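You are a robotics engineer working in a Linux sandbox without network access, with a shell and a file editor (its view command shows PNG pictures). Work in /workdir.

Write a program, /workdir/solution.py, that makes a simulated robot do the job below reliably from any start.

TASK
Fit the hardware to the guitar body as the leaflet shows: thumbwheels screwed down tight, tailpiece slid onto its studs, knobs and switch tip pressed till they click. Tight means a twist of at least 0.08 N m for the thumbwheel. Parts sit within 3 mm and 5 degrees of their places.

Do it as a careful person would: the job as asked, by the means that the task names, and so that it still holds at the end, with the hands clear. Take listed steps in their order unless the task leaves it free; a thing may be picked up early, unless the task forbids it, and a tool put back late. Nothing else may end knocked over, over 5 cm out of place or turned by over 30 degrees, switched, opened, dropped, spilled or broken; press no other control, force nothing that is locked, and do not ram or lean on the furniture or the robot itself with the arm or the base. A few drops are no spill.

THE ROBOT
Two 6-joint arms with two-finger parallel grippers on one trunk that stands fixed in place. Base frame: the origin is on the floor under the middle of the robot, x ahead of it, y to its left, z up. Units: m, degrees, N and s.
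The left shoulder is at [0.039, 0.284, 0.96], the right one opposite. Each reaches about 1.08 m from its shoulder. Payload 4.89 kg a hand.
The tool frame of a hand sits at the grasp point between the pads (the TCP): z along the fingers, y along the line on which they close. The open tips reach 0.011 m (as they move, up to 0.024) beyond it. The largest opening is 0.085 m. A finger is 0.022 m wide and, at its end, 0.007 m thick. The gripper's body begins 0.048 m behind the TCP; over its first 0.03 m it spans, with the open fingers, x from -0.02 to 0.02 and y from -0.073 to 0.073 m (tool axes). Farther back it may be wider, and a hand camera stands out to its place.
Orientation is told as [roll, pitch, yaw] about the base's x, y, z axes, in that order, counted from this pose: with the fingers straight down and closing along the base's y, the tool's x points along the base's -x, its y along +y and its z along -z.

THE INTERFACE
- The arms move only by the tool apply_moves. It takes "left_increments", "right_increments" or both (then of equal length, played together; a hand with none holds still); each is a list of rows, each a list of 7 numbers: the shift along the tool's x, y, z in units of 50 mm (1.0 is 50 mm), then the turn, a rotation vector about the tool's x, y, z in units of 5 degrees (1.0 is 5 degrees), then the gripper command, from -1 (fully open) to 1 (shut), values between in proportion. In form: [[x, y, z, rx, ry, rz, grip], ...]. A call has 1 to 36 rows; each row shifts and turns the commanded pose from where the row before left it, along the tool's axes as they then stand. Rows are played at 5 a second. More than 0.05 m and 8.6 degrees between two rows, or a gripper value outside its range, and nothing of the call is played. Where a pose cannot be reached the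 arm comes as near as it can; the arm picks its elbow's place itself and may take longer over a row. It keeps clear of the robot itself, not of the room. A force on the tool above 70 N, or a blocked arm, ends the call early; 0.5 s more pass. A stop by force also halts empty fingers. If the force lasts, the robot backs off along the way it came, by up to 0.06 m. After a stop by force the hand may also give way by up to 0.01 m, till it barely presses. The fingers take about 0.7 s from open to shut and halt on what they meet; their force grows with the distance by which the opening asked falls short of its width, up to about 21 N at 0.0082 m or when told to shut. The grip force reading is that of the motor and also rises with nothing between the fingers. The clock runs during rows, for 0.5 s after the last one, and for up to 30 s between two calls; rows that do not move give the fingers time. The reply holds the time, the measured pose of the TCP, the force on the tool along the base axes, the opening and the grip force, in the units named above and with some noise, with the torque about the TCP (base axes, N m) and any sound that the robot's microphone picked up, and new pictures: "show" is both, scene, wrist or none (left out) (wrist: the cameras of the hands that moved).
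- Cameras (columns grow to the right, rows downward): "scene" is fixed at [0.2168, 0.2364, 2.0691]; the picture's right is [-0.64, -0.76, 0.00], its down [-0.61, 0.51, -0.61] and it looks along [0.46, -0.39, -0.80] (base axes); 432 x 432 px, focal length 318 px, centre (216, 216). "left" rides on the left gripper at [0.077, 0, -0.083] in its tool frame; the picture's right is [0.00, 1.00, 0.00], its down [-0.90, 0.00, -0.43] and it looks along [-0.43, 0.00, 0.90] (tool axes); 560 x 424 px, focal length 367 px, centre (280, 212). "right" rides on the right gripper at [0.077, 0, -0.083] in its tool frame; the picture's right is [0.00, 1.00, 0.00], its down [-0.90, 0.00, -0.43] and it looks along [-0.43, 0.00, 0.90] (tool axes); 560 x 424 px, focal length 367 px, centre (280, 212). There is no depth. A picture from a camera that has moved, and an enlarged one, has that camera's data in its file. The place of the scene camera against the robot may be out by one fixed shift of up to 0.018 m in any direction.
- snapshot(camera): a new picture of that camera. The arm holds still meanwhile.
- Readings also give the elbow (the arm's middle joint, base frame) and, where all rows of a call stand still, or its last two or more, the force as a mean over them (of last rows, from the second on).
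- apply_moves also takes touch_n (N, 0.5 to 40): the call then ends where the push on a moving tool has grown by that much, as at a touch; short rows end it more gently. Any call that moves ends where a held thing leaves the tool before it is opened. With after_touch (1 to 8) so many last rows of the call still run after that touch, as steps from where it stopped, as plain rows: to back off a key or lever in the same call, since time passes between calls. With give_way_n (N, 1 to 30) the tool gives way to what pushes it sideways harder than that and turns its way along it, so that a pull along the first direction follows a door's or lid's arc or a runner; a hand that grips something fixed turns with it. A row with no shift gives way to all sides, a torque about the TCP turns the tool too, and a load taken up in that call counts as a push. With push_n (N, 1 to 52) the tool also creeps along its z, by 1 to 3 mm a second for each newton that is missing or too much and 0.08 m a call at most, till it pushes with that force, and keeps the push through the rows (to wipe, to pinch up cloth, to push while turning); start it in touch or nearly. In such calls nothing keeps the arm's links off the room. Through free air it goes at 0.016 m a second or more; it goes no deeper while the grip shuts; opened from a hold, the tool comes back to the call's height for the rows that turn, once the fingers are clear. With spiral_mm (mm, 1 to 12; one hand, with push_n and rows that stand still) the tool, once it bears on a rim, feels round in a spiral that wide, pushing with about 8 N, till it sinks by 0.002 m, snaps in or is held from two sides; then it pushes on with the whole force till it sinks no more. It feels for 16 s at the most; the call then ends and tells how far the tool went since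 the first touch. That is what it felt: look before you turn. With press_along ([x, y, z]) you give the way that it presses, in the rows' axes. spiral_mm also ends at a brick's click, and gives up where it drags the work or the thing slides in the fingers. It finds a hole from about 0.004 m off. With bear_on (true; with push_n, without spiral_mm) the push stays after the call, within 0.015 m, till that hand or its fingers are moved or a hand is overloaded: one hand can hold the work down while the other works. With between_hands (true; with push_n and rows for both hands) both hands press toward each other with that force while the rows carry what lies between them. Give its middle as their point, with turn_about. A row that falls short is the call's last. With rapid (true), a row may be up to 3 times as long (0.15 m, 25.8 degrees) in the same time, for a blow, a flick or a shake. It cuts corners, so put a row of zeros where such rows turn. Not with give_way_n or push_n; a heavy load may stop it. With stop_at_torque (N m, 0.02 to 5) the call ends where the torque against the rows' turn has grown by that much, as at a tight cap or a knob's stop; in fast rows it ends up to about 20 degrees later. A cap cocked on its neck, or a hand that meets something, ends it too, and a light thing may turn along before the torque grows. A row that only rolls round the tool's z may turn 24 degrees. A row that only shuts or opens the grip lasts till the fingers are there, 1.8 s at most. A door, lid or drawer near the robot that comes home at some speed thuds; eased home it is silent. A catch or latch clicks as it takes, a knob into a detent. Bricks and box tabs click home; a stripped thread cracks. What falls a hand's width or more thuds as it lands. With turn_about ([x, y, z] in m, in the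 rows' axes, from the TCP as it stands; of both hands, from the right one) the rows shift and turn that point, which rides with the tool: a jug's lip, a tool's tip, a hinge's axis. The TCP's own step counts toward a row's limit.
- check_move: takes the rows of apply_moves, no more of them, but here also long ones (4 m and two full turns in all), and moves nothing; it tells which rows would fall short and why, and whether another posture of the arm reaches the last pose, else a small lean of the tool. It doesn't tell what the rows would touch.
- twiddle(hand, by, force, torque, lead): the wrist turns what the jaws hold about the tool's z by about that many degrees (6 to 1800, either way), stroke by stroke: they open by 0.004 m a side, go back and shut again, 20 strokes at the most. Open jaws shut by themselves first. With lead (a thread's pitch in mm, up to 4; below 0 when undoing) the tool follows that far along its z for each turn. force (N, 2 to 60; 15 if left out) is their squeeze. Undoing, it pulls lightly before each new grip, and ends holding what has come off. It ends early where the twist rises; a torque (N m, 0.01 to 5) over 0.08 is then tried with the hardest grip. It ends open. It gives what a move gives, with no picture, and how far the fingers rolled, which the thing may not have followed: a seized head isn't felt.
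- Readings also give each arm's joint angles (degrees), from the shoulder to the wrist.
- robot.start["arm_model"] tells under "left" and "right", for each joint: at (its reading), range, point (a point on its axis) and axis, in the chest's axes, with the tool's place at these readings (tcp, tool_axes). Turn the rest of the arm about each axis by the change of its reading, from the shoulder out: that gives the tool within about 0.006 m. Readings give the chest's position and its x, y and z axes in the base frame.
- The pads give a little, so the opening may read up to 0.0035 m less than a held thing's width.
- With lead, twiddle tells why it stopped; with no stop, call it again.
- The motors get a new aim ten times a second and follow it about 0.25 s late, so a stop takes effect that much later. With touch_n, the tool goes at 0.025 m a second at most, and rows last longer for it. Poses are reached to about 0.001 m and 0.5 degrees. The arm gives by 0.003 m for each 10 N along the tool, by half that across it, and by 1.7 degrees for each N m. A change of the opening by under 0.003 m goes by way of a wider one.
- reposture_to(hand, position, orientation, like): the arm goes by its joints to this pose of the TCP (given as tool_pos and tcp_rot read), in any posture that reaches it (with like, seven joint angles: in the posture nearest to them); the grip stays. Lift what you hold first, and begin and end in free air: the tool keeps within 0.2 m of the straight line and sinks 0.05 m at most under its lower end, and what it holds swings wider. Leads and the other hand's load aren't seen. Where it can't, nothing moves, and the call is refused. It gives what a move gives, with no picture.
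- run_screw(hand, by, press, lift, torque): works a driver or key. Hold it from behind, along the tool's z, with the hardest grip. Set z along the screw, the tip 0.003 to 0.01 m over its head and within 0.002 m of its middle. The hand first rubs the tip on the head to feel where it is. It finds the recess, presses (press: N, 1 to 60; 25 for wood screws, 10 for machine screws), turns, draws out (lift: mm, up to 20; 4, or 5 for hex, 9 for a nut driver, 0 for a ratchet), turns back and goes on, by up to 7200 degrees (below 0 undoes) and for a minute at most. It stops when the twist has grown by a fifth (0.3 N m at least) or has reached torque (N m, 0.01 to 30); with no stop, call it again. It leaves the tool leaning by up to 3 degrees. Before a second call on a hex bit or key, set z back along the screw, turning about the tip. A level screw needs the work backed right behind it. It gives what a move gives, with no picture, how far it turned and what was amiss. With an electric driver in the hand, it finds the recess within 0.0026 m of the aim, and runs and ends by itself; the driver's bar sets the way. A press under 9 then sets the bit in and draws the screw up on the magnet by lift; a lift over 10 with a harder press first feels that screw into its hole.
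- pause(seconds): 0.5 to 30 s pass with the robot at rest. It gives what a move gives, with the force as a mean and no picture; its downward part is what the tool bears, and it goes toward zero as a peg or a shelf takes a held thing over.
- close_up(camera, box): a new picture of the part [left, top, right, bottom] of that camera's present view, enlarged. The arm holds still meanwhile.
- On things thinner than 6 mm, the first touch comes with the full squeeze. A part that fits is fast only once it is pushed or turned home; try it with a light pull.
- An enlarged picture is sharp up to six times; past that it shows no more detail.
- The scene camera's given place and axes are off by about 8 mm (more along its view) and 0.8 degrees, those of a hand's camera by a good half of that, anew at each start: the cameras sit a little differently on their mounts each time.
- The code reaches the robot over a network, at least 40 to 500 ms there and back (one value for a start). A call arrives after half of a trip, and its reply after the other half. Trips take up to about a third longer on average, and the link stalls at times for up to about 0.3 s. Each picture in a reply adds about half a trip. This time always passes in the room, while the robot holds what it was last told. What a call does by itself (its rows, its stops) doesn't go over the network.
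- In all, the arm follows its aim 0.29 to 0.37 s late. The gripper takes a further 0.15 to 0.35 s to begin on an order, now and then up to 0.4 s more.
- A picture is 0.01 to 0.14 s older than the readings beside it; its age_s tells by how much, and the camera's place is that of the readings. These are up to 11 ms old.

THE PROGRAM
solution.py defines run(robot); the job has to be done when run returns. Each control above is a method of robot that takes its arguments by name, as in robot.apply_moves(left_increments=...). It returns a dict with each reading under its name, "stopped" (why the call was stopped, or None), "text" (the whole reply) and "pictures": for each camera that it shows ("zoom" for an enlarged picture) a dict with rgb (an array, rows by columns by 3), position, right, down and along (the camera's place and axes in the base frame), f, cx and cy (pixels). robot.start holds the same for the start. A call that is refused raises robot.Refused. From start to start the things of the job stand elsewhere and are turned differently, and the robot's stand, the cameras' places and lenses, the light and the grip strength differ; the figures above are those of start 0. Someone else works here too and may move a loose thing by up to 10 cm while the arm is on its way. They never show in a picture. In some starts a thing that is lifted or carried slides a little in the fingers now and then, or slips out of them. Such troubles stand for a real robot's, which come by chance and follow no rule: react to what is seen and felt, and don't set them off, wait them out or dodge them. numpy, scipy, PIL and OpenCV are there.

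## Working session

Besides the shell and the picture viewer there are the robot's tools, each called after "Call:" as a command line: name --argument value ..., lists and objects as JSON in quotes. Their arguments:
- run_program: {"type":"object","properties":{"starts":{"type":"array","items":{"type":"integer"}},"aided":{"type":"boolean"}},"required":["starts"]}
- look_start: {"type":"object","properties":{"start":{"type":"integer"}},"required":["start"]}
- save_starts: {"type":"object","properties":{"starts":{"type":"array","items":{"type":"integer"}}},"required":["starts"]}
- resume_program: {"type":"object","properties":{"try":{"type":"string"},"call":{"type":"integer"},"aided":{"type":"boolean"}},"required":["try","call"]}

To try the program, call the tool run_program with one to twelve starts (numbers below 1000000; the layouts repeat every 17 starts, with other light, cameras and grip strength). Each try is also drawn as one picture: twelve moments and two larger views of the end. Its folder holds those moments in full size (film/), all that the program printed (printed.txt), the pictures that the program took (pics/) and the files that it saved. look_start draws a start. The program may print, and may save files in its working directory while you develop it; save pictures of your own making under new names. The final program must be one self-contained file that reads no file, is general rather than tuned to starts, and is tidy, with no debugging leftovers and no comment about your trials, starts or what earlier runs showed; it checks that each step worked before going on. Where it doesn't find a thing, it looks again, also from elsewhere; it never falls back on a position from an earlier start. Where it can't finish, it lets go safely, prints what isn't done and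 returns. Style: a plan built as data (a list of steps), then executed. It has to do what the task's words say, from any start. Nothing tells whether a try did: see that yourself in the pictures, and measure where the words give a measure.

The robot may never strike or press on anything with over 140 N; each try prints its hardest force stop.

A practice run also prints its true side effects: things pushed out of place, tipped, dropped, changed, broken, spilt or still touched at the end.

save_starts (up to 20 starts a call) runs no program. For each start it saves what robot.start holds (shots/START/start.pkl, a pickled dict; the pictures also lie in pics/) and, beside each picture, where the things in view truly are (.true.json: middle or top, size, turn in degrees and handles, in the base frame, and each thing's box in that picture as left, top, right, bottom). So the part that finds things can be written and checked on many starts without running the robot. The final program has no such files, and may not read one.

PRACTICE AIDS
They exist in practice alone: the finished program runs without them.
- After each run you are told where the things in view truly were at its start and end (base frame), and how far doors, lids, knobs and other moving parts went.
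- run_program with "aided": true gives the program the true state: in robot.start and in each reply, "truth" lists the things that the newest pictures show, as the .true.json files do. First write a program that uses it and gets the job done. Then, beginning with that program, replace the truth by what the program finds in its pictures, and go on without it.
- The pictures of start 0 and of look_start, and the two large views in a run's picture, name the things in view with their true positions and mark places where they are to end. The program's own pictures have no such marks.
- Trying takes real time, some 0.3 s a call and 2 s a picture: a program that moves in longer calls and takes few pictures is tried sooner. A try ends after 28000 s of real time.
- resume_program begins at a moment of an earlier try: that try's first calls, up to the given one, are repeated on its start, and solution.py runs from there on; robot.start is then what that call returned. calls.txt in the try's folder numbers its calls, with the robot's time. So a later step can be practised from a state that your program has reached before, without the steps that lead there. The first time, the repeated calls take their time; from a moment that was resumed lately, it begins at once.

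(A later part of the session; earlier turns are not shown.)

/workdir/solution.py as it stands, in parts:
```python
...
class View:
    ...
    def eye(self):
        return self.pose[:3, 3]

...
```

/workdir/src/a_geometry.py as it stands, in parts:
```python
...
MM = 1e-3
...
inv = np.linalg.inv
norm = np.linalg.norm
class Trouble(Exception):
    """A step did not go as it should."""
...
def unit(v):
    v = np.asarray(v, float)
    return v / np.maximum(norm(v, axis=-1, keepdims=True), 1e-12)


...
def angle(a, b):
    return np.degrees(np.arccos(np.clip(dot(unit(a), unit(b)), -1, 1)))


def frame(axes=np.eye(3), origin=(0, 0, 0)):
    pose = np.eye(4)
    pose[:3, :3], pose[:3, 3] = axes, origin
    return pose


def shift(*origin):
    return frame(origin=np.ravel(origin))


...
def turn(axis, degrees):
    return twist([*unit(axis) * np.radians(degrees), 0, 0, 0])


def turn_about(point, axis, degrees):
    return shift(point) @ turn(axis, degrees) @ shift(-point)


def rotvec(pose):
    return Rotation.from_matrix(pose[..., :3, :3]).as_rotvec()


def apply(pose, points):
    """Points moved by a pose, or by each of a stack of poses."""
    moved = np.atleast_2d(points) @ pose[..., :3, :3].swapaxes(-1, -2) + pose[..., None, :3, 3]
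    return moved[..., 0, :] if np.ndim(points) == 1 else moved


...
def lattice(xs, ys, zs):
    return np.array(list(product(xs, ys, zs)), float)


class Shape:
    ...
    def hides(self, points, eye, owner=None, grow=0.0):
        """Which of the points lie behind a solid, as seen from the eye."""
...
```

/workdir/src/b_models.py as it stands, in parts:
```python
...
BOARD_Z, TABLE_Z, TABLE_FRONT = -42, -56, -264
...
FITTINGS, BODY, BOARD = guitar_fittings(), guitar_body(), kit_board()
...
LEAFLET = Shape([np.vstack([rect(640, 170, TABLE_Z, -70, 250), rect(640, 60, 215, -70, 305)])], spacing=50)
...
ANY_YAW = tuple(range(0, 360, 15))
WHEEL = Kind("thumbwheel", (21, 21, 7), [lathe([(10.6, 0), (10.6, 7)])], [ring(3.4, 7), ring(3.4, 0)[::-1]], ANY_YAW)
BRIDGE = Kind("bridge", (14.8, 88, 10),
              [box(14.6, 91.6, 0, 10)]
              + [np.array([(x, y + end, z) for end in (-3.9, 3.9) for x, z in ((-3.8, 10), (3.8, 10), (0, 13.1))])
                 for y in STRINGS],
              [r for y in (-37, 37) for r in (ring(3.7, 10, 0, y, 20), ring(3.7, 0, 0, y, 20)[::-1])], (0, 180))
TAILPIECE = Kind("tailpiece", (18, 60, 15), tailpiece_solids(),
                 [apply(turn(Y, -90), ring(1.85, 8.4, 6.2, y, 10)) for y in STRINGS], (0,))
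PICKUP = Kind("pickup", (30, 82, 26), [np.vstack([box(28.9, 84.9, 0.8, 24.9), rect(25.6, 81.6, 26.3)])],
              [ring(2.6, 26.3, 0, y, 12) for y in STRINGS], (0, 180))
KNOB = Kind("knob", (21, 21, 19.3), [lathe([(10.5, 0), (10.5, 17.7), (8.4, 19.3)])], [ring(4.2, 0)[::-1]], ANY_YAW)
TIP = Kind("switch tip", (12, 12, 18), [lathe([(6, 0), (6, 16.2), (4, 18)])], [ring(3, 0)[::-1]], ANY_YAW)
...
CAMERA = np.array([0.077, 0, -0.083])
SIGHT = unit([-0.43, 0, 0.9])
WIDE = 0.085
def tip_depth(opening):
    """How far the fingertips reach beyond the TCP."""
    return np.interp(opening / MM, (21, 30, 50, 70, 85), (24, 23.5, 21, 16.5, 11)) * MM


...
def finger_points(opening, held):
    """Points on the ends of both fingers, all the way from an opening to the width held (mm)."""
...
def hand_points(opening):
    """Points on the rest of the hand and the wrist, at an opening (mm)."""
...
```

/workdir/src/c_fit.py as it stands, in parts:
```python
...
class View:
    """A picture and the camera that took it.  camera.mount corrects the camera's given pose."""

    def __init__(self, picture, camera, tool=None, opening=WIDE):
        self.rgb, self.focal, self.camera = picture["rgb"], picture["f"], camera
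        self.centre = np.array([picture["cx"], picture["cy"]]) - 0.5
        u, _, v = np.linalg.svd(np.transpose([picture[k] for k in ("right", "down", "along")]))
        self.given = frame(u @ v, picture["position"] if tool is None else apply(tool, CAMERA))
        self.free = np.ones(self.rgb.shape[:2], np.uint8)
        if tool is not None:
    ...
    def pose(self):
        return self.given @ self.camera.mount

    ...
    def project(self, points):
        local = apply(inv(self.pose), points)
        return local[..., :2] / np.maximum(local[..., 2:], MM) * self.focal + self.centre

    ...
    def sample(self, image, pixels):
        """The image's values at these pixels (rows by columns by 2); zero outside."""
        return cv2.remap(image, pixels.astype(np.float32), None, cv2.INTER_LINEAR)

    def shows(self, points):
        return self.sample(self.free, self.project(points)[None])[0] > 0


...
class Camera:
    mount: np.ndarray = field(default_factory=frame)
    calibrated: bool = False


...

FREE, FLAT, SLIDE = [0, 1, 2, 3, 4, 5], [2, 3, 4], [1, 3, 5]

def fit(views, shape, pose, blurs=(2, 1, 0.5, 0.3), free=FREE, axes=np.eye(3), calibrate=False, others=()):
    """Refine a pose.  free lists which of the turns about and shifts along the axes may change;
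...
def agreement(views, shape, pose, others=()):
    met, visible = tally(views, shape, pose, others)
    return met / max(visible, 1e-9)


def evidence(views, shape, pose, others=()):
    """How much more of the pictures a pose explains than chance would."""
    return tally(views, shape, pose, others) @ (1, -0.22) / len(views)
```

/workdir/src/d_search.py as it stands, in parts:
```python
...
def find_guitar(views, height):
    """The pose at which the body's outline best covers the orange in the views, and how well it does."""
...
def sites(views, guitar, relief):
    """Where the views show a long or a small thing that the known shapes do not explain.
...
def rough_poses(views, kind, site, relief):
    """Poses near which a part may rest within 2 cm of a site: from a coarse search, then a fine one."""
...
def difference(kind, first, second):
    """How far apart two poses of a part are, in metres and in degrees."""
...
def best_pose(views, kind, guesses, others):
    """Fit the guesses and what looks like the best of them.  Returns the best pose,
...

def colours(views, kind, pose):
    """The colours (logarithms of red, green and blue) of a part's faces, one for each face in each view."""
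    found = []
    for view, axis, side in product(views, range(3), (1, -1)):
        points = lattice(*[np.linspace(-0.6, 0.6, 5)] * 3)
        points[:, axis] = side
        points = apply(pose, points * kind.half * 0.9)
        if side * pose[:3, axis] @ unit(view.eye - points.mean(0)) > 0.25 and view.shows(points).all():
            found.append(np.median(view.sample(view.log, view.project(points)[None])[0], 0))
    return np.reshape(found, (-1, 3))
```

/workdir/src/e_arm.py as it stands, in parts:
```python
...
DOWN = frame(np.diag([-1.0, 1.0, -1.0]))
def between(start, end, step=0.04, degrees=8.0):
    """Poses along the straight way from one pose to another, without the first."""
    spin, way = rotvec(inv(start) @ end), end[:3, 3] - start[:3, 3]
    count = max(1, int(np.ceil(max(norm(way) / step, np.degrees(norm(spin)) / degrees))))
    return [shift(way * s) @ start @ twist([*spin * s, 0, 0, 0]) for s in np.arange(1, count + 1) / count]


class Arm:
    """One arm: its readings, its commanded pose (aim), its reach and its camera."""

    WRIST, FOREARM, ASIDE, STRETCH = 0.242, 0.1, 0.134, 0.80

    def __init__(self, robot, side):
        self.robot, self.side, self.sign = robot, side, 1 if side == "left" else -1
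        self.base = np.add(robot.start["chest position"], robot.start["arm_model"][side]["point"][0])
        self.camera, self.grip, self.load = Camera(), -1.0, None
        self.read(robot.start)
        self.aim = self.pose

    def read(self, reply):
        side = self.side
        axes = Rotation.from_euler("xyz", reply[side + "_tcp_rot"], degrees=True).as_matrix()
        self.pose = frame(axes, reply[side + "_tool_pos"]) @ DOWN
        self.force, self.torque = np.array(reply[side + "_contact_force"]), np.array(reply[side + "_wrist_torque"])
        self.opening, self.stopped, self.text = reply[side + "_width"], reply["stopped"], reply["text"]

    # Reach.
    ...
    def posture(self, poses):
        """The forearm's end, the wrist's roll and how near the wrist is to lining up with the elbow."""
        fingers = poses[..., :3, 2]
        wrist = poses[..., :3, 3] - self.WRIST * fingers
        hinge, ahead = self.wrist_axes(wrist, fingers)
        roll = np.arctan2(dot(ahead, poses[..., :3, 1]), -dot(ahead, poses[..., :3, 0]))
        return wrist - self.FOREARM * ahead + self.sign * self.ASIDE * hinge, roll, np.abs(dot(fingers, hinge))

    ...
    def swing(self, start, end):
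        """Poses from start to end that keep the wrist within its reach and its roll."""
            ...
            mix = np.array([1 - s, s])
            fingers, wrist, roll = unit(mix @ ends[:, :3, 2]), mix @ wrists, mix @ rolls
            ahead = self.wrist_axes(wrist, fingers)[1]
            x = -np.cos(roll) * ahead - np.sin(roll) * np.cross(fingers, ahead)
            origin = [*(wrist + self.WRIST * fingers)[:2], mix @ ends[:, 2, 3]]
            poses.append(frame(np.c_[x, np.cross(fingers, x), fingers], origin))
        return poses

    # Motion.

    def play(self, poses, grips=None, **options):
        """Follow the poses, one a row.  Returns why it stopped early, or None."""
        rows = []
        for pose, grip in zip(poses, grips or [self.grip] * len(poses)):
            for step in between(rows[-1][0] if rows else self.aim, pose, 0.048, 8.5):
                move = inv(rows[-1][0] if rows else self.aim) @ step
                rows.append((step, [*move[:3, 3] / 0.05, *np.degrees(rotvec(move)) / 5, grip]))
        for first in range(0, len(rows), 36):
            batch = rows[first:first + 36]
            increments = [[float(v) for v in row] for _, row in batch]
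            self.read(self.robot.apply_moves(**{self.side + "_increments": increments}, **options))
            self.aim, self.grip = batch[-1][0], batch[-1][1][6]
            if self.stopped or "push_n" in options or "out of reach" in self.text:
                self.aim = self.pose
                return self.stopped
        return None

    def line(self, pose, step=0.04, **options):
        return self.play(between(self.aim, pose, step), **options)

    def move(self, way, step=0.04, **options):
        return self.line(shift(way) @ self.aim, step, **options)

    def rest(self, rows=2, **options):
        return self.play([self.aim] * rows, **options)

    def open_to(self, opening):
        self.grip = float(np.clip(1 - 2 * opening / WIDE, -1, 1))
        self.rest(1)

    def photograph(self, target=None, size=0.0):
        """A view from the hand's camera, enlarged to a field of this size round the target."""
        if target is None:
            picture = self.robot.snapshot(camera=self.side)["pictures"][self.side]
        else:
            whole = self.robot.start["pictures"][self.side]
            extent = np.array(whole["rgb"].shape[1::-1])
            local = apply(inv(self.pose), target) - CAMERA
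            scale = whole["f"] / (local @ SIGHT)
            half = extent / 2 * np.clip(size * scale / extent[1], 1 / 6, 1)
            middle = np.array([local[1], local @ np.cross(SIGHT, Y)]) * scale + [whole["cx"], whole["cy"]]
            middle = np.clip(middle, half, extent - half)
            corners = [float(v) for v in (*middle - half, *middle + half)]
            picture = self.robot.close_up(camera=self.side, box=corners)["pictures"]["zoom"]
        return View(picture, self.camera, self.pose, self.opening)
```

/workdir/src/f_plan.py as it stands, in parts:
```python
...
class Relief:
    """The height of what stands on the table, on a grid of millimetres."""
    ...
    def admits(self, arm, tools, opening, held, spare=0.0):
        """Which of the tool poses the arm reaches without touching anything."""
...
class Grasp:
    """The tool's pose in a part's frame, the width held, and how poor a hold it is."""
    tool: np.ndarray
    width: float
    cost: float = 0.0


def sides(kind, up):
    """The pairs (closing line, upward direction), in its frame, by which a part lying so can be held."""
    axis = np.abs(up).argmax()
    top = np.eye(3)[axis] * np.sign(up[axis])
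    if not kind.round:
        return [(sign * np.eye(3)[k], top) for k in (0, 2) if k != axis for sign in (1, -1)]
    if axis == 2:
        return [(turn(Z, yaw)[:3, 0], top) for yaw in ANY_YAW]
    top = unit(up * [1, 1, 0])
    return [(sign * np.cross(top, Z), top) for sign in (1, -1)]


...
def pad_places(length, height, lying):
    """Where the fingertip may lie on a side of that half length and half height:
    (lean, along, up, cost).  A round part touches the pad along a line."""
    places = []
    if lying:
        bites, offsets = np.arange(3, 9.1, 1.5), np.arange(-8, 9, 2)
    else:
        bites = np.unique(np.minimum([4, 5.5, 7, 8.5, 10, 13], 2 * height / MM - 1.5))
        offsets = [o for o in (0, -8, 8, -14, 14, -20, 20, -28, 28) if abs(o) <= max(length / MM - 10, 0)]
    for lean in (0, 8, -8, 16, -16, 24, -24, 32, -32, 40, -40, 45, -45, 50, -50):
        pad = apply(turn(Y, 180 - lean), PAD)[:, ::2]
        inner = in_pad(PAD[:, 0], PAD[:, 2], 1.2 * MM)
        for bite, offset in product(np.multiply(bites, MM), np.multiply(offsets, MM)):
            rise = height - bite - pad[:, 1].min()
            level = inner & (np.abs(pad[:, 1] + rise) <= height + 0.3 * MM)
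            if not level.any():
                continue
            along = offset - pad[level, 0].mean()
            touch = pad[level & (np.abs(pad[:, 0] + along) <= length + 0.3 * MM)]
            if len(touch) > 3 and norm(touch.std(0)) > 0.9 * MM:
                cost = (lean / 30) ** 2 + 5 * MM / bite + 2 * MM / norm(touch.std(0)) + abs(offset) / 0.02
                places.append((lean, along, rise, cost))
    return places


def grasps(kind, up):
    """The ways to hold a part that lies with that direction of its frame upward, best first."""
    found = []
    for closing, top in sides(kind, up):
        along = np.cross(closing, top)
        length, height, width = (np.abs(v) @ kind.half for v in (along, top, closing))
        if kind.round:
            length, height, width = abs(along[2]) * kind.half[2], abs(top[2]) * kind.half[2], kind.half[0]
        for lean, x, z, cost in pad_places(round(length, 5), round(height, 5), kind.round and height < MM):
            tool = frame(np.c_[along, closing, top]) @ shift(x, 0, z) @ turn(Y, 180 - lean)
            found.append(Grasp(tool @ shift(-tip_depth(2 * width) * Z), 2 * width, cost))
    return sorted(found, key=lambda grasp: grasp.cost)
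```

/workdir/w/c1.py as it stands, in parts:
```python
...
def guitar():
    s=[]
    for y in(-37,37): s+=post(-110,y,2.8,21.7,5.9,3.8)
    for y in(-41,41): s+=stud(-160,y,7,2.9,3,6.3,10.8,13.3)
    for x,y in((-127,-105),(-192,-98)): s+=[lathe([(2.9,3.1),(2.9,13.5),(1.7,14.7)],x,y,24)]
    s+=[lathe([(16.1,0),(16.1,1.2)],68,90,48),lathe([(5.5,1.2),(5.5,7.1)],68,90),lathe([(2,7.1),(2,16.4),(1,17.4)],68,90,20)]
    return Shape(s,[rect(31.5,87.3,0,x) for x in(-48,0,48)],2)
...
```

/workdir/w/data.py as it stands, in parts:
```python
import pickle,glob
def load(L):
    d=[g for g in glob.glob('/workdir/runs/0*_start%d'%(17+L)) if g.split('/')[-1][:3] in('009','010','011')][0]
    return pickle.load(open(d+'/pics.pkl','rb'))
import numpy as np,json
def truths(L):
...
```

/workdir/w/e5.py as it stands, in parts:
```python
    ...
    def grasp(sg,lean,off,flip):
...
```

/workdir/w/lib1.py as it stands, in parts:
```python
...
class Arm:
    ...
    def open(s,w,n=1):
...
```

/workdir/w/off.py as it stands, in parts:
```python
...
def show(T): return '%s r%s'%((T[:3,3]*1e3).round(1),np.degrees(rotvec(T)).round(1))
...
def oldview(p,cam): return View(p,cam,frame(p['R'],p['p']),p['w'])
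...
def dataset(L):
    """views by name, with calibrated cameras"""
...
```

```bash
cd /workdir; grep -n "heard" runs/013_start6/spy.txt | cut -c1-200; grep -o "stopped in row[^/]*" runs/013_start6/spy.txt | sort | uniq -c; grep -n "dome knob grasp" -A 40 runs/013_start6/spy.txt | grep -v "^--" | sed -n 28,36p | cut -c1-200; cd w; python -c "
from off import *
for L in (0,5):
    g,o,cams=dataset(L); print(L,show(g),[ (n,sum(p['name']==n for p in o)) for n in dict.fromkeys(p['name'] for p in o)])
    for p in o:
        if p['name']=='over':
            v=oldview(p,cams[p['side']]); d=v.pose[:3,2]; hit=v.eye+d*(.75-v.eye[2])/d[2]
            print('  ',p['side'],'eye',apply(inv(g),v.eye)*1e3,'hit',apply(inv(g),hit)*1e3,'right',v.pose[:3,0])
"
```

```text
130:#106 209.9 rest<TEST<run r n2 [731.6 136.1 828.2] [-0.2, 0.4, 29.8] F[-3.3, -3.4, 9.0] T[-0.07, 0.07, -0.01] w20.9  | heard: snap
160:#130 247.7 line<move<TEST r n1 [735.  198.9 829.9] [0.1, -7.8, 29.5] F[0.5, -1.2, 2.5] T[0.0, -0.05, -0.01] w20.9  | heard: snap
209:#167 313.4 rest<spiral<TEST r n3 [920.5 -61.2 831.5] [-0.2, -16.1, 14.6] F[0.8, 0.1, 0.6] T[0.01, -0.03, 0.01] w12.1 {'push_n': 10, 'spiral_mm': 4, 'press_along': [0.276, 0.003, 0.961]} | the righ
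      4 stopped in row 1 (left hand): the force on the tool changed by as much as was asked; the commanded pose now lies on the row's line, as far along as the tool got
      3 stopped in row 1 (right hand): the force on the tool changed by as much as was asked; the commanded pose now lies on the row's line, as far along as the tool got
      1 stopped in row 3 (left hand): it sank and bears again, or is held from two sides; the commanded pose is now the measured one
      2 stopped in row 3 (right hand): it sank and bears again, or is held from two sides; the commanded pose is now the measured one
120-#99 201.7 line<move<TEST r n1 [732.1 136.2 832.6] [-0.1, 0.2, 29.8] F[-1.9, -1.0, 8.9] T[-0.03, 0.02, -0.02] w20.9  | 
121-#100 202.9 rest<TEST<run r n2 [731.9 136.2 832.1] [-0.1, 0.2, 29.8] F[-2.2, -0.9, 8.1] T[-0.02, 0.0, 0.01] w20.9  | 
122-    >> press [ 0.1 -1.5  2. ] r[ 0.1  0.1 -0.1] world [1.3 0.8 2. ]
123-#101 204.0 line<move<TEST r n1 [731.7 136.1 831.6] [-0.2, 0.4, 29.8] F[-4.3, -4.4, 11.0] T[-0.08, 0.09, -0.01] w20.9  | 
124-#102 205.2 rest<TEST<run r n2 [731.5 135.9 830.8] [-0.2, 0.4, 29.8] F[-5.3, -4.7, 9.3] T[-0.01, 0.04, -0.01] w20.9  | 
125-    >> press [-0.  -0.9  0.7] r[ 0.3  0.2 -0.1] world [0.8 0.5 0.7]
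126-#103 206.3 line<move<TEST r n1 [731.4 136.2 829.7] [-0.2, 0.4, 29.8] F[-4.3, -4.7, 9.5] T[-0.09, 0.1, 0.02] w20.9  | 
127-#104 207.6 rest<TEST<run r n2 [731.7 136.1 828.9] [-0.2, 0.4, 29.8] F[-4.3, -3.3, 7.7] T[-0.08, 0.08, 0.0] w20.9  | 
128-    >> press [ 0.1 -1.2 -1.2] r[ 0.3  0.2 -0.1] world [ 1.   0.7 -1.2]
0 [935.   8. 796.] r[  0.   0. -90.] [('cal', 8), ('over', 10), ('saddle bridge', 2), ('tailpiece', 2), ('dome knob', 4), ('cream pickup', 2), ('black pickup', 2), ('silver pickup', 2)]
   right eye [ -20.82 -257.84  268.99] hit [ -39.4  -168.56  -46.  ] right [0.   1.   0.06]
   right eye [ 143.98 -231.88  275.47] hit [ 142.34 -170.39  -46.  ] right [-0.  1.  0.]
   right eye [ 321.08 -231.29  277.16] hit [ 320.1 -169.7  -46. ] right [0.01 1.   0.  ]
   right eye [ 365.29 -109.15  258.52] hit [361.64  16.99 -46.  ] right [0.   1.   0.01]
   right eye [ 211.5  -119.19  247.92] hit [190.47  19.57 -46.  ] right [-0.01  1.    0.07]
   left eye [ -80.77 -230.17  259.34] hit [ -81.53 -173.54  -46.  ] right [-0.01  1.    0.  ]
   left eye [-259.85 -228.71  258.43] hit [-261.64 -174.55  -46.  ] right [-0.    1.    0.01]
   left eye [-440.64 -227.84  259.32] hit [-441.68 -173.74  -46.  ] right [-0.01  1.    0.  ]
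   left eye [-474.37 -104.27  241.84] hit [-479.68   13.45  -46.  ] right [-0.    1.    0.02]
   left eye [-318.66 -101.25  242.03] hit [-311.32   15.27  -46.  ] right [ 0.    1.   -0.03]
5 [835.  58. 796.] r[  0.   0. -90.] [('cal', 8), ('over', 10), ('saddle bridge', 2), ('dome knob', 2), ('cream pickup', 2), ('black pickup', 2), ('silver pickup', 2)]
   right eye [ -40.59 -230.13  272.03] hit [ -37.52 -168.61  -46.  ] right [-0.01  1.   -0.01]
   right eye [ 138.02 -231.35  268.74] hit [ 140.4  -173.19  -46.  ] right [-0.    1.   -0.01]
   right eye [ 318.72 -230.65  272.63] hit [ 321.22 -171.63  -46.  ] right [-0.    1.   -0.01]
   right eye [359.47 -56.69 265.62] hit [361.27  17.76 -46.  ] right [-0.01  1.   -0.01]
   right eye [202.03 -71.   265.29] hit [193.49  20.88 -46.  ] right [-0.01  1.    0.02]
   left eye [ -79.15 -230.    264.17] hit [ -75.73 -171.41  -46.  ] right [ 0.    1.   -0.01]
   left eye [-258.69 -230.62  263.8 ] hit [-256.98 -169.99  -46.  ] right [ 0.    1.   -0.01]
   left eye [-440.69 -230.52  260.5 ] hit [-439.11 -170.58  -46.  ] right [-0.    1.   -0.01]
   left eye [-478.03  -55.85  260.49] hit [-476.05   18.3   -46.  ] right [ 0.    1.   -0.01]
   left eye [-307.29  -40.89  263.1 ] hit [-305.61   20.02  -46.  ] right [ 0.    1.   -0.01]
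```

```bash
cd /workdir; cp -r src w/src_v1; python - <<'EOF'
import re
p='src/d_search.py'; s=open(p).read()
s=re.sub(r"\n        sites\.scores=.*","",s)
s=s.replace('''def colours(views, kind, pose):''','''def upper_face(kind, pose):
    """The direction, in a part's frame, of the face that is most nearly upward."""
    up = pose[2, :3]
    if kind.round and abs(up[2]) < 0.7:
        return unit(up * [1, 1, 0])
    axis = np.abs(up).argmax()
    return np.eye(3)[axis] * np.sign(up[axis])


def settled(views, kind, pose, relief, others):
    """The pose set level, and onto what is under it, as far as the views allow."""
    up = pose[:3, :3] @ upper_face(kind, pose)
    level = turn_about(pose[:3, 3], np.cross(up, Z), angle(up, Z)) @ pose
    level = fit(views, kind.shape, level, (1, 0.5, 0.3), LEVEL, others=others)
    gap = relief.gap(apply(level, kind.shape.points), relief.inner)
    trials = [level]
    if abs(gap) < 2.5 * MM:
        trials.insert(0, fit(views, kind.shape, shift(-gap * Z) @ level, (1, 0.5, 0.3), FLAT, others=others))
    enough = 0.88 * evidence(views, kind.shape, pose, others)
    return next((trial for trial in trials if evidence(views, kind.shape, trial, others) > enough), pose)


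def colours(views, kind, pose):''')
s=s.replace("found.append(np.median(view.sample(view.log, view.project(points)[None])[0], 0))","found.append(np.median(view.sample(view.log, view.project(points)[None])[0], 0) - view.camera.tint)")
open(p,'w').write(s)

p='src/c_fit.py'; s=open(p).read()
s=s.replace("FREE, FLAT, SLIDE = [0, 1, 2, 3, 4, 5], [2, 3, 4], [1, 3, 5]","FREE, LEVEL, FLAT, SLIDE = [0, 1, 2, 3, 4, 5], [2, 3, 4, 5], [2, 3, 4], [1, 3, 5]")
s=s.replace('''    mount: np.ndarray = field(default_factory=frame)
    calibrated: bool = False''','''    """What has been learnt of a camera: how it sits on its mount, and its colour cast."""
    mount: np.ndarray = field(default_factory=frame)
    calibrated: bool = False
    tint: np.ndarray = 0.0''')
s=s.replace('"""A picture and the camera that took it.  camera.mount corrects the camera\'s given pose."""','"""A picture and the camera that took it."""')
open(p,'w').write(s)

p='src/e_arm.py'; s=open(p).read()
a=s.index("    # Motion."); b=s.index("    def photograph")
s=s[:a]+'''    # Motion.

    def play(self, poses, openings=None, **options):
        """Follow the poses, one a row, counting from the measured pose.  Returns why it stopped early, or None."""
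        rows, last = [], self.pose
        for pose, opening in zip(poses, openings or [self.asked] * len(poses)):
            for step in between(last, pose, 0.048, 8.5):
                move, last = inv(last) @ step, step
                grip = np.clip(1 - 2 * opening / WIDE, -1, 1)
                rows.append([float(v) for v in np.round([*move[:3, 3] / 0.05, *np.degrees(rotvec(move)) / 5, grip], 6)])
            self.asked = opening
        for first in range(0, len(rows), 36):
            self.read(self.robot.apply_moves(**{self.side + "_increments": rows[first:first + 36]}, **options))
            if self.stopped:
                break
        return self.stopped

    def line(self, pose, step=0.04, **options):
        return self.play(between(self.pose, pose, step), **options)

    def move(self, way, step=0.04, **options):
        return self.line(shift(way) @ self.pose, step, **options)

    def rest(self, rows=2, **options):
        return self.play([self.pose] * rows, **options)

    def open_to(self, opening):
        self.play([self.pose], [opening])

    def press(self, way, force, **options):
        """Creep along a way until the tool pushes with that force."""
        self.rest(3, push_n=force, press_along=[float(v) for v in way @ self.pose[:3, :3]], **options)

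'''+s[b:]
s=s.replace('''"""One arm: its readings, its commanded pose (aim), its reach and its camera."""''','''"""One arm: its readings, its reach, its motion and its camera."""''')
s=s.replace('''        self.camera, self.grip, self.load = Camera(), -1.0, None
        self.read(robot.start)
        self.aim = self.pose
''','''        self.home = shift(0.48, 0.5 * self.sign, 1.03) @ DOWN
        self.camera, self.asked, self.load, self.clicks = Camera(), WIDE, None, 0
        self.read(robot.start)
''')
s=s.replace('''        self.opening, self.stopped, self.text = reply[side + "_width"], reply["stopped"], reply["text"]
''','''        self.opening, self.stopped = reply[side + "_width"], reply["stopped"]
        self.clicks += any(line.startswith("heard") and ("snap" in line or "click" in line) for line in reply["text"].split("\\n"))
''')
open(p,'w').write(s)

p='src/f_plan.py'; s=open(p).read()
s=s.replace('''    """The tool's pose in a part's frame, the width held, and how poor a hold it is."""
    tool: np.ndarray
    width: float
    cost: float = 0.0


def sides(kind, up):
    """The pairs (closing line, upward direction), in its frame, by which a part lying so can be held."""
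    axis = np.abs(up).argmax()
    top = np.eye(3)[axis] * np.sign(up[axis])
    if not kind.round:
        return [(sign * np.eye(3)[k], top) for k in (0, 2) if k != axis for sign in (1, -1)]
    if axis == 2:
        return [(turn(Z, yaw)[:3, 0], top) for yaw in ANY_YAW]
    top = unit(up * [1, 1, 0])
    return [(sign * np.cross(top, Z), top) for sign in (1, -1)]
''','''    """The tool's pose in a part's frame, the width held, the opening on the way in, and how poor a hold it is."""
    tool: np.ndarray
    width: float
    opening: float
    cost: float


def closing_lines(kind, top):
    """The lines of a part's frame along which the fingers can close on it from that face."""
    if not kind.round:
        return [sign * line for line in (X, Z) if not line @ top for sign in (1, -1)]
    if top[2]:
        return [turn(Z, yaw)[:3, 0] for yaw in ANY_YAW]
    return [sign * np.cross(top, Z) for sign in (1, -1)]
''')
s=s.replace('''        bites = np.unique(np.minimum([4, 5.5, 7, 8.5, 10, 13], 2 * height / MM - 1.5))
''','''        bites = [bite for bite in (4, 5.5, 7, 8.5, 10, 13) if bite < 2 * height / MM + 2]
''')
a=s.index("def grasps(kind, up):")
s=s[:a]+'''def grasps(kind, top):
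    """The ways to hold a part from one of its faces, best first."""
    found = []
    for closing in closing_lines(kind, top):
        along = np.cross(closing, top)
        length, height, half = (np.abs(v) @ kind.half for v in (along, top, closing))
        if kind.round:
            length, height, half = abs(along[2]) * kind.half[2], abs(top[2]) * kind.half[2], kind.half[0]
        axes = frame(np.c_[along, closing, top])
        for lean, x, z, cost in pad_places(round(length, 5), round(height, 5), kind.round and height < MM):
            tool = axes @ shift(x, 0, z) @ turn(Y, 180 - lean) @ shift(-tip_depth(2 * half) * Z)
            found += [Grasp(tool, 2 * half, 2 * (half + room * MM), cost + extra) for room, extra in ((7, 0), (3, 0.6))]
    return sorted(found, key=lambda grasp: grasp.cost)
'''
open(p,'w').write(s)
EOF
cat > src/g_bench.py <<'EOF'


# ------------------------------------------------------------------- bench

NOMINAL_HEIGHT = 0.8
LONG, SMALL = (PICKUP, BRIDGE, TAILPIECE), (WHEEL, KNOB, TIP)


@dataclass(eq=False)
class Part:
    """A part of the kit.  seen: looked at since it was last touched; fast: clicked or tightened."""
    kind: Kind
    pose: np.ndarray
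    colours: np.ndarray
    seen: bool = True
    staged: bool = False
    fast: bool = False
    fitted: bool = False


class Bench:
    """What is known of the things on the table, and the travelling and looking that keep it known."""

    def __init__(self, robot, kit):
        self.robot, self.kit, self.arms = robot, kit, [Arm(robot, "left"), Arm(robot, "right")]
        self.guitar, self.parts, self.surveys = None, [], 0

    def lying(self, without=None):
        held = [arm.load.part for arm in self.arms if arm.load]
        return [part for part in self.parts if part is not without and part not in held]

    def relief(self, without=None):
        fixed = [(shape, self.guitar) for shape in (FITTINGS, BODY, BOARD, LEAFLET)]
        return Relief(self.guitar, fixed + [(part.kind.shape, part.pose) for part in self.lying(without)])

    def around(self, point, without=None):
        """The things that may hide some of a part at this point."""
        fixed = (BODY, FITTINGS) if point[2] > self.guitar[2, 3] - 0.01 else (BODY, BOARD)
        near = [part for part in self.lying(without) if norm(part.pose[:3, 3] - point) < 0.13]
        return [(shape, self.guitar) for shape in fixed] + [(part.kind.shape, part.pose) for part in near]

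    def nearest_arms(self, point):
        return sorted(self.arms, key=lambda arm: norm(arm.base - point))

    def other(self, arm):
        return self.arms[arm is self.arms[0]]

    # Travel.

    def travel(self, arm, goal, opening=None, alone=True):
        """Go to a pose, over all that is on the table; the other arm makes room first if it is to be alone."""
        if alone:
            self.park(self.other(arm))
        opening = arm.asked if opening is None else opening
        path = np.array([arm.pose, *arm.swing(arm.pose, goal)])
        if self.guitar is not None:
            gaps = sorted(round(gap / MM) for gap in (arm.opening, max(opening, arm.opening)))
            points = [finger_points(*gaps[::-1]), hand_points(gaps[1])]
            if arm.load:
                points.append(apply(arm.load.place, arm.load.part.kind.shape.points))
            relief = self.relief()
            lift = np.maximum(0.015 - relief.gap(apply(path, np.vstack(points)), relief.wide), 0)
            lift[1:-1] = np.max([lift[:-2], lift[1:-1], lift[2:]], 0)
            path[:, 2, 3] += lift
        rise = [path[0]] if path[0, 2, 3] > arm.pose[2, 3] else []
        poses = [*rise, *path[1:], goal] + [goal] * bool(path[-1, 2, 3] > goal[2, 3])
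        stopped = arm.play(poses, [arm.asked] * len(rise) + [opening] * (len(poses) - len(rise)))
        if stopped or norm(arm.pose[:3, 3] - goal[:3, 3]) > 0.02:
            raise Trouble(f"the {arm.side} hand did not get there ({stopped})")

    def park(self, arm):
        if norm(arm.pose[:3, 3] - arm.home[:3, 3]) > 0.03:
            self.travel(arm, arm.home, alone=False)

    # Looking.

    def look(self, target, size=0.0, earlier=(), tilt=33, distance=0.2, arms=None):
        """A view of a point, slanting by about the tilt, from another side than the earlier views."""
        relief = self.relief()
        for arm in arms or self.nearest_arms(target):
            hinge = np.cross(unit((target - arm.base) * [1, 1, 0]), Z)
            turns = np.array([turn(hinge, lean) @ turn(Z, yaw) for lean, yaw in product((-15, 0, 15, 30, 45), ANY_YAW)])
            tools = shift(target) @ turns @ DOWN @ shift(-CAMERA - distance * SIGHT)
            tools = tools[relief.admits(arm, tools, WIDE, WIDE, 0.005)]
            tools = tools[relief.gap(apply(tools, finger_points(85, 85)), relief.wide) > 0.016]
            if len(tools):
                break
        else:
            raise Trouble("there is nowhere to look from")
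        sights = tools[:, :3, :3] @ SIGHT
        cost = np.abs(angle(sights, -Z) - tilt) / 10 + angle(tools[:, :3, 2], arm.pose[:3, 2]) / 100
        cost += 0.5 * np.abs(arm.posture(tools)[1] - arm.posture(arm.pose)[1])
        cost += 5 * BODY.hides(apply(inv(self.guitar), target - distance * sights), apply(inv(self.guitar), target), grow=-2 * MM)
        for view in earlier:
            cost += np.maximum(45 - angle(sights, target - view.eye), 0) / 6
        self.travel(arm, tools[cost.argmin()], WIDE)
        return arm.photograph(target if size else None, size)

    def locate_guitar(self):
        """Find the guitar: roughly from the scene camera, then from the hands, whose cameras it calibrates."""
        for arm in self.arms:
            self.park(arm)
        views = [View(self.robot.snapshot(camera="scene")["pictures"]["scene"], Camera())]
        self.guitar = find_guitar(views, NOMINAL_HEIGHT)[0]
        for attempt in range(4):
            views = []
            for arm in self.arms:
                arm.camera = Camera()
                aside = arm.sign * (0.05 + 0.05 * attempt) * Y
                views.append(self.look(self.guitar[:3, 3] + aside, distance=0.42, arms=[arm]))
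            pose, score = find_guitar(views, NOMINAL_HEIGHT)
            self.guitar = fit(views, BODY, pose, (12, 10, 8, 6, 4), FLAT)
            if score > 0.45 and self.calibrate(attempt):
                return
        raise Trouble("the guitar was not found")

    def calibrate(self, attempt):
        views = []
        for arm in self.arms[::-1]:
            own = []
            for tilt in (5, 50, 45, 35, 30):
                own.append(self.look(apply(self.guitar, (0.015 * attempt - 0.06) * X), 0, own, tilt, arms=[arm]))
            pose = fit(own, FITTINGS, self.guitar, (5, 4, 3), FLAT)
            pose = fit(own, FITTINGS, pose, (3, 3, 2, 2, 1, 1, 0.5, 0.3, 0.3), LEVEL, calibrate=True)
            if agreement(own, FITTINGS, pose) < 0.3:
                return False
            self.guitar, arm.camera.calibrated, views = pose, True, views + own
            spots = apply(pose, lattice(range(-60, 61, 5), (-60, -52, 52, 60), [0]) * MM)
            shades = [view.sample(view.log, view.project(spots)[None])[0][view.shows(spots)] for view in own]
            arm.camera.tint = np.median(np.vstack(shades), 0)
        self.guitar = fit(views, FITTINGS, self.guitar, (0.5, 0.3, 0.3), LEVEL, calibrate=True)
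        return True

    def missing(self, kinds):
        return any(sum(part.kind is kind for part in self.parts) < self.kit.count(kind) for kind in kinds)

    def survey(self):
        """Look over the table, each time from other places; forget the parts that are gone and make out the new ones."""
        aside = np.array([(0, 0, 0), (70, -40, 0), (-70, 40, 0)][self.surveys % 3])
        self.surveys += 1
        front = lattice((-40, -200, -360, -500), [-170], [BOARD_Z])
        left = np.vstack([front[::-1], lattice((-160, -320, -480), [20], [BOARD_Z])])[[6, 5, 4, 3, 2, 1, 0]]
        right = np.vstack([lattice((40, 200, 360), [-170], [BOARD_Z]), lattice((360, 200, 20), [20], [BOARD_Z])])
        views = [self.look(apply(self.guitar, (target + aside) * MM), tilt=10, distance=0.32, arms=[arm])
                 for arm, targets in zip(self.arms, (left, right)) for target in targets]
        found = sites(views, self.guitar, Relief(self.guitar, [(BODY, self.guitar), (BOARD, self.guitar)]))
        self.parts = [part for part in self.parts
                      if part.fitted or any(covers(part, site) for site in found[part.kind.round])]
        for kinds, places in zip((LONG, SMALL), found):
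            while places and self.missing(kinds):
                site = places.pop(0)
                if not any(covers(part, site) for part in self.parts):
                    part = self.make_out(site, kinds)
                    if part and self.missing([part.kind]) and not any(covers(known, part.pose) for known in self.parts):
                        self.parts.append(part)

    def make_out(self, site, kinds, old=None):
        """The part that lies at a site, from as many close views as it takes to be sure; None if there is none."""
        relief, others, views = self.relief(old), self.around(site[:3, 3], old), []
        size = 2 * max(kind.radius for kind in kinds) + 0.035
        for count in (3, 5, 7):
            while len(views) < count:
                views.append(self.look(site[:3, 3], size, views))
            found = [(kind, *best_pose(views, kind, rough_poses(views, kind, site, relief), others)) for kind in kinds]
            kind, pose, _, margin = max(found, key=lambda candidate: candidate[2])
            match = agreement(views, kind.shape, pose, others)
            if match < 0.3 or match > 0.42 and margin > 0.15:
                break
            site = shift(pose[:3, 3] - site[:3, 3]) @ site
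        if match < 0.38:
            return None
        if kind is WHEEL and pose[2, 2] < 0:
            pose = pose @ turn(Y, 180)
        pose = settled(views, kind, pose, relief, others)
        return Part(kind, pose, colours(views, kind, pose))

    def review(self, part):
        """Look again at a part that has been touched or has moved; forget it if it is gone."""
        kind, centre = part.kind, part.pose[:3, 3]
        others, views = self.around(centre, part), []
        for _ in range(3):
            views.append(self.look(centre, 2 * kind.radius + 0.025, views))
        pose, _, margin = best_pose(views, kind, [part.pose], others)
        if agreement(views, kind.shape, pose, others) > 0.36 and difference(kind, pose, part.pose)[1] < 20:
            part.pose, part.seen = settled(views, kind, pose, self.relief(part), others), True
            return
        found = self.make_out(shift(centre) @ turn(Z, np.degrees(np.arctan2(-pose[0, 1], pose[1, 1]))), [kind], part)
        if not found:
            self.parts.remove(part)
            raise Trouble(f"the {kind.name} is not where it was")
        part.pose, part.seen = found.pose, True


def covers(part, site):
    """Whether a site lies on a known part, as seen from above."""
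    return norm((apply(part.pose, part.kind.shape.points) - site[:3, 3])[:, :2], axis=1).min() < 0.011 + 0.006 * (not part.kind.round)
EOF
```

```text
(no output)
```

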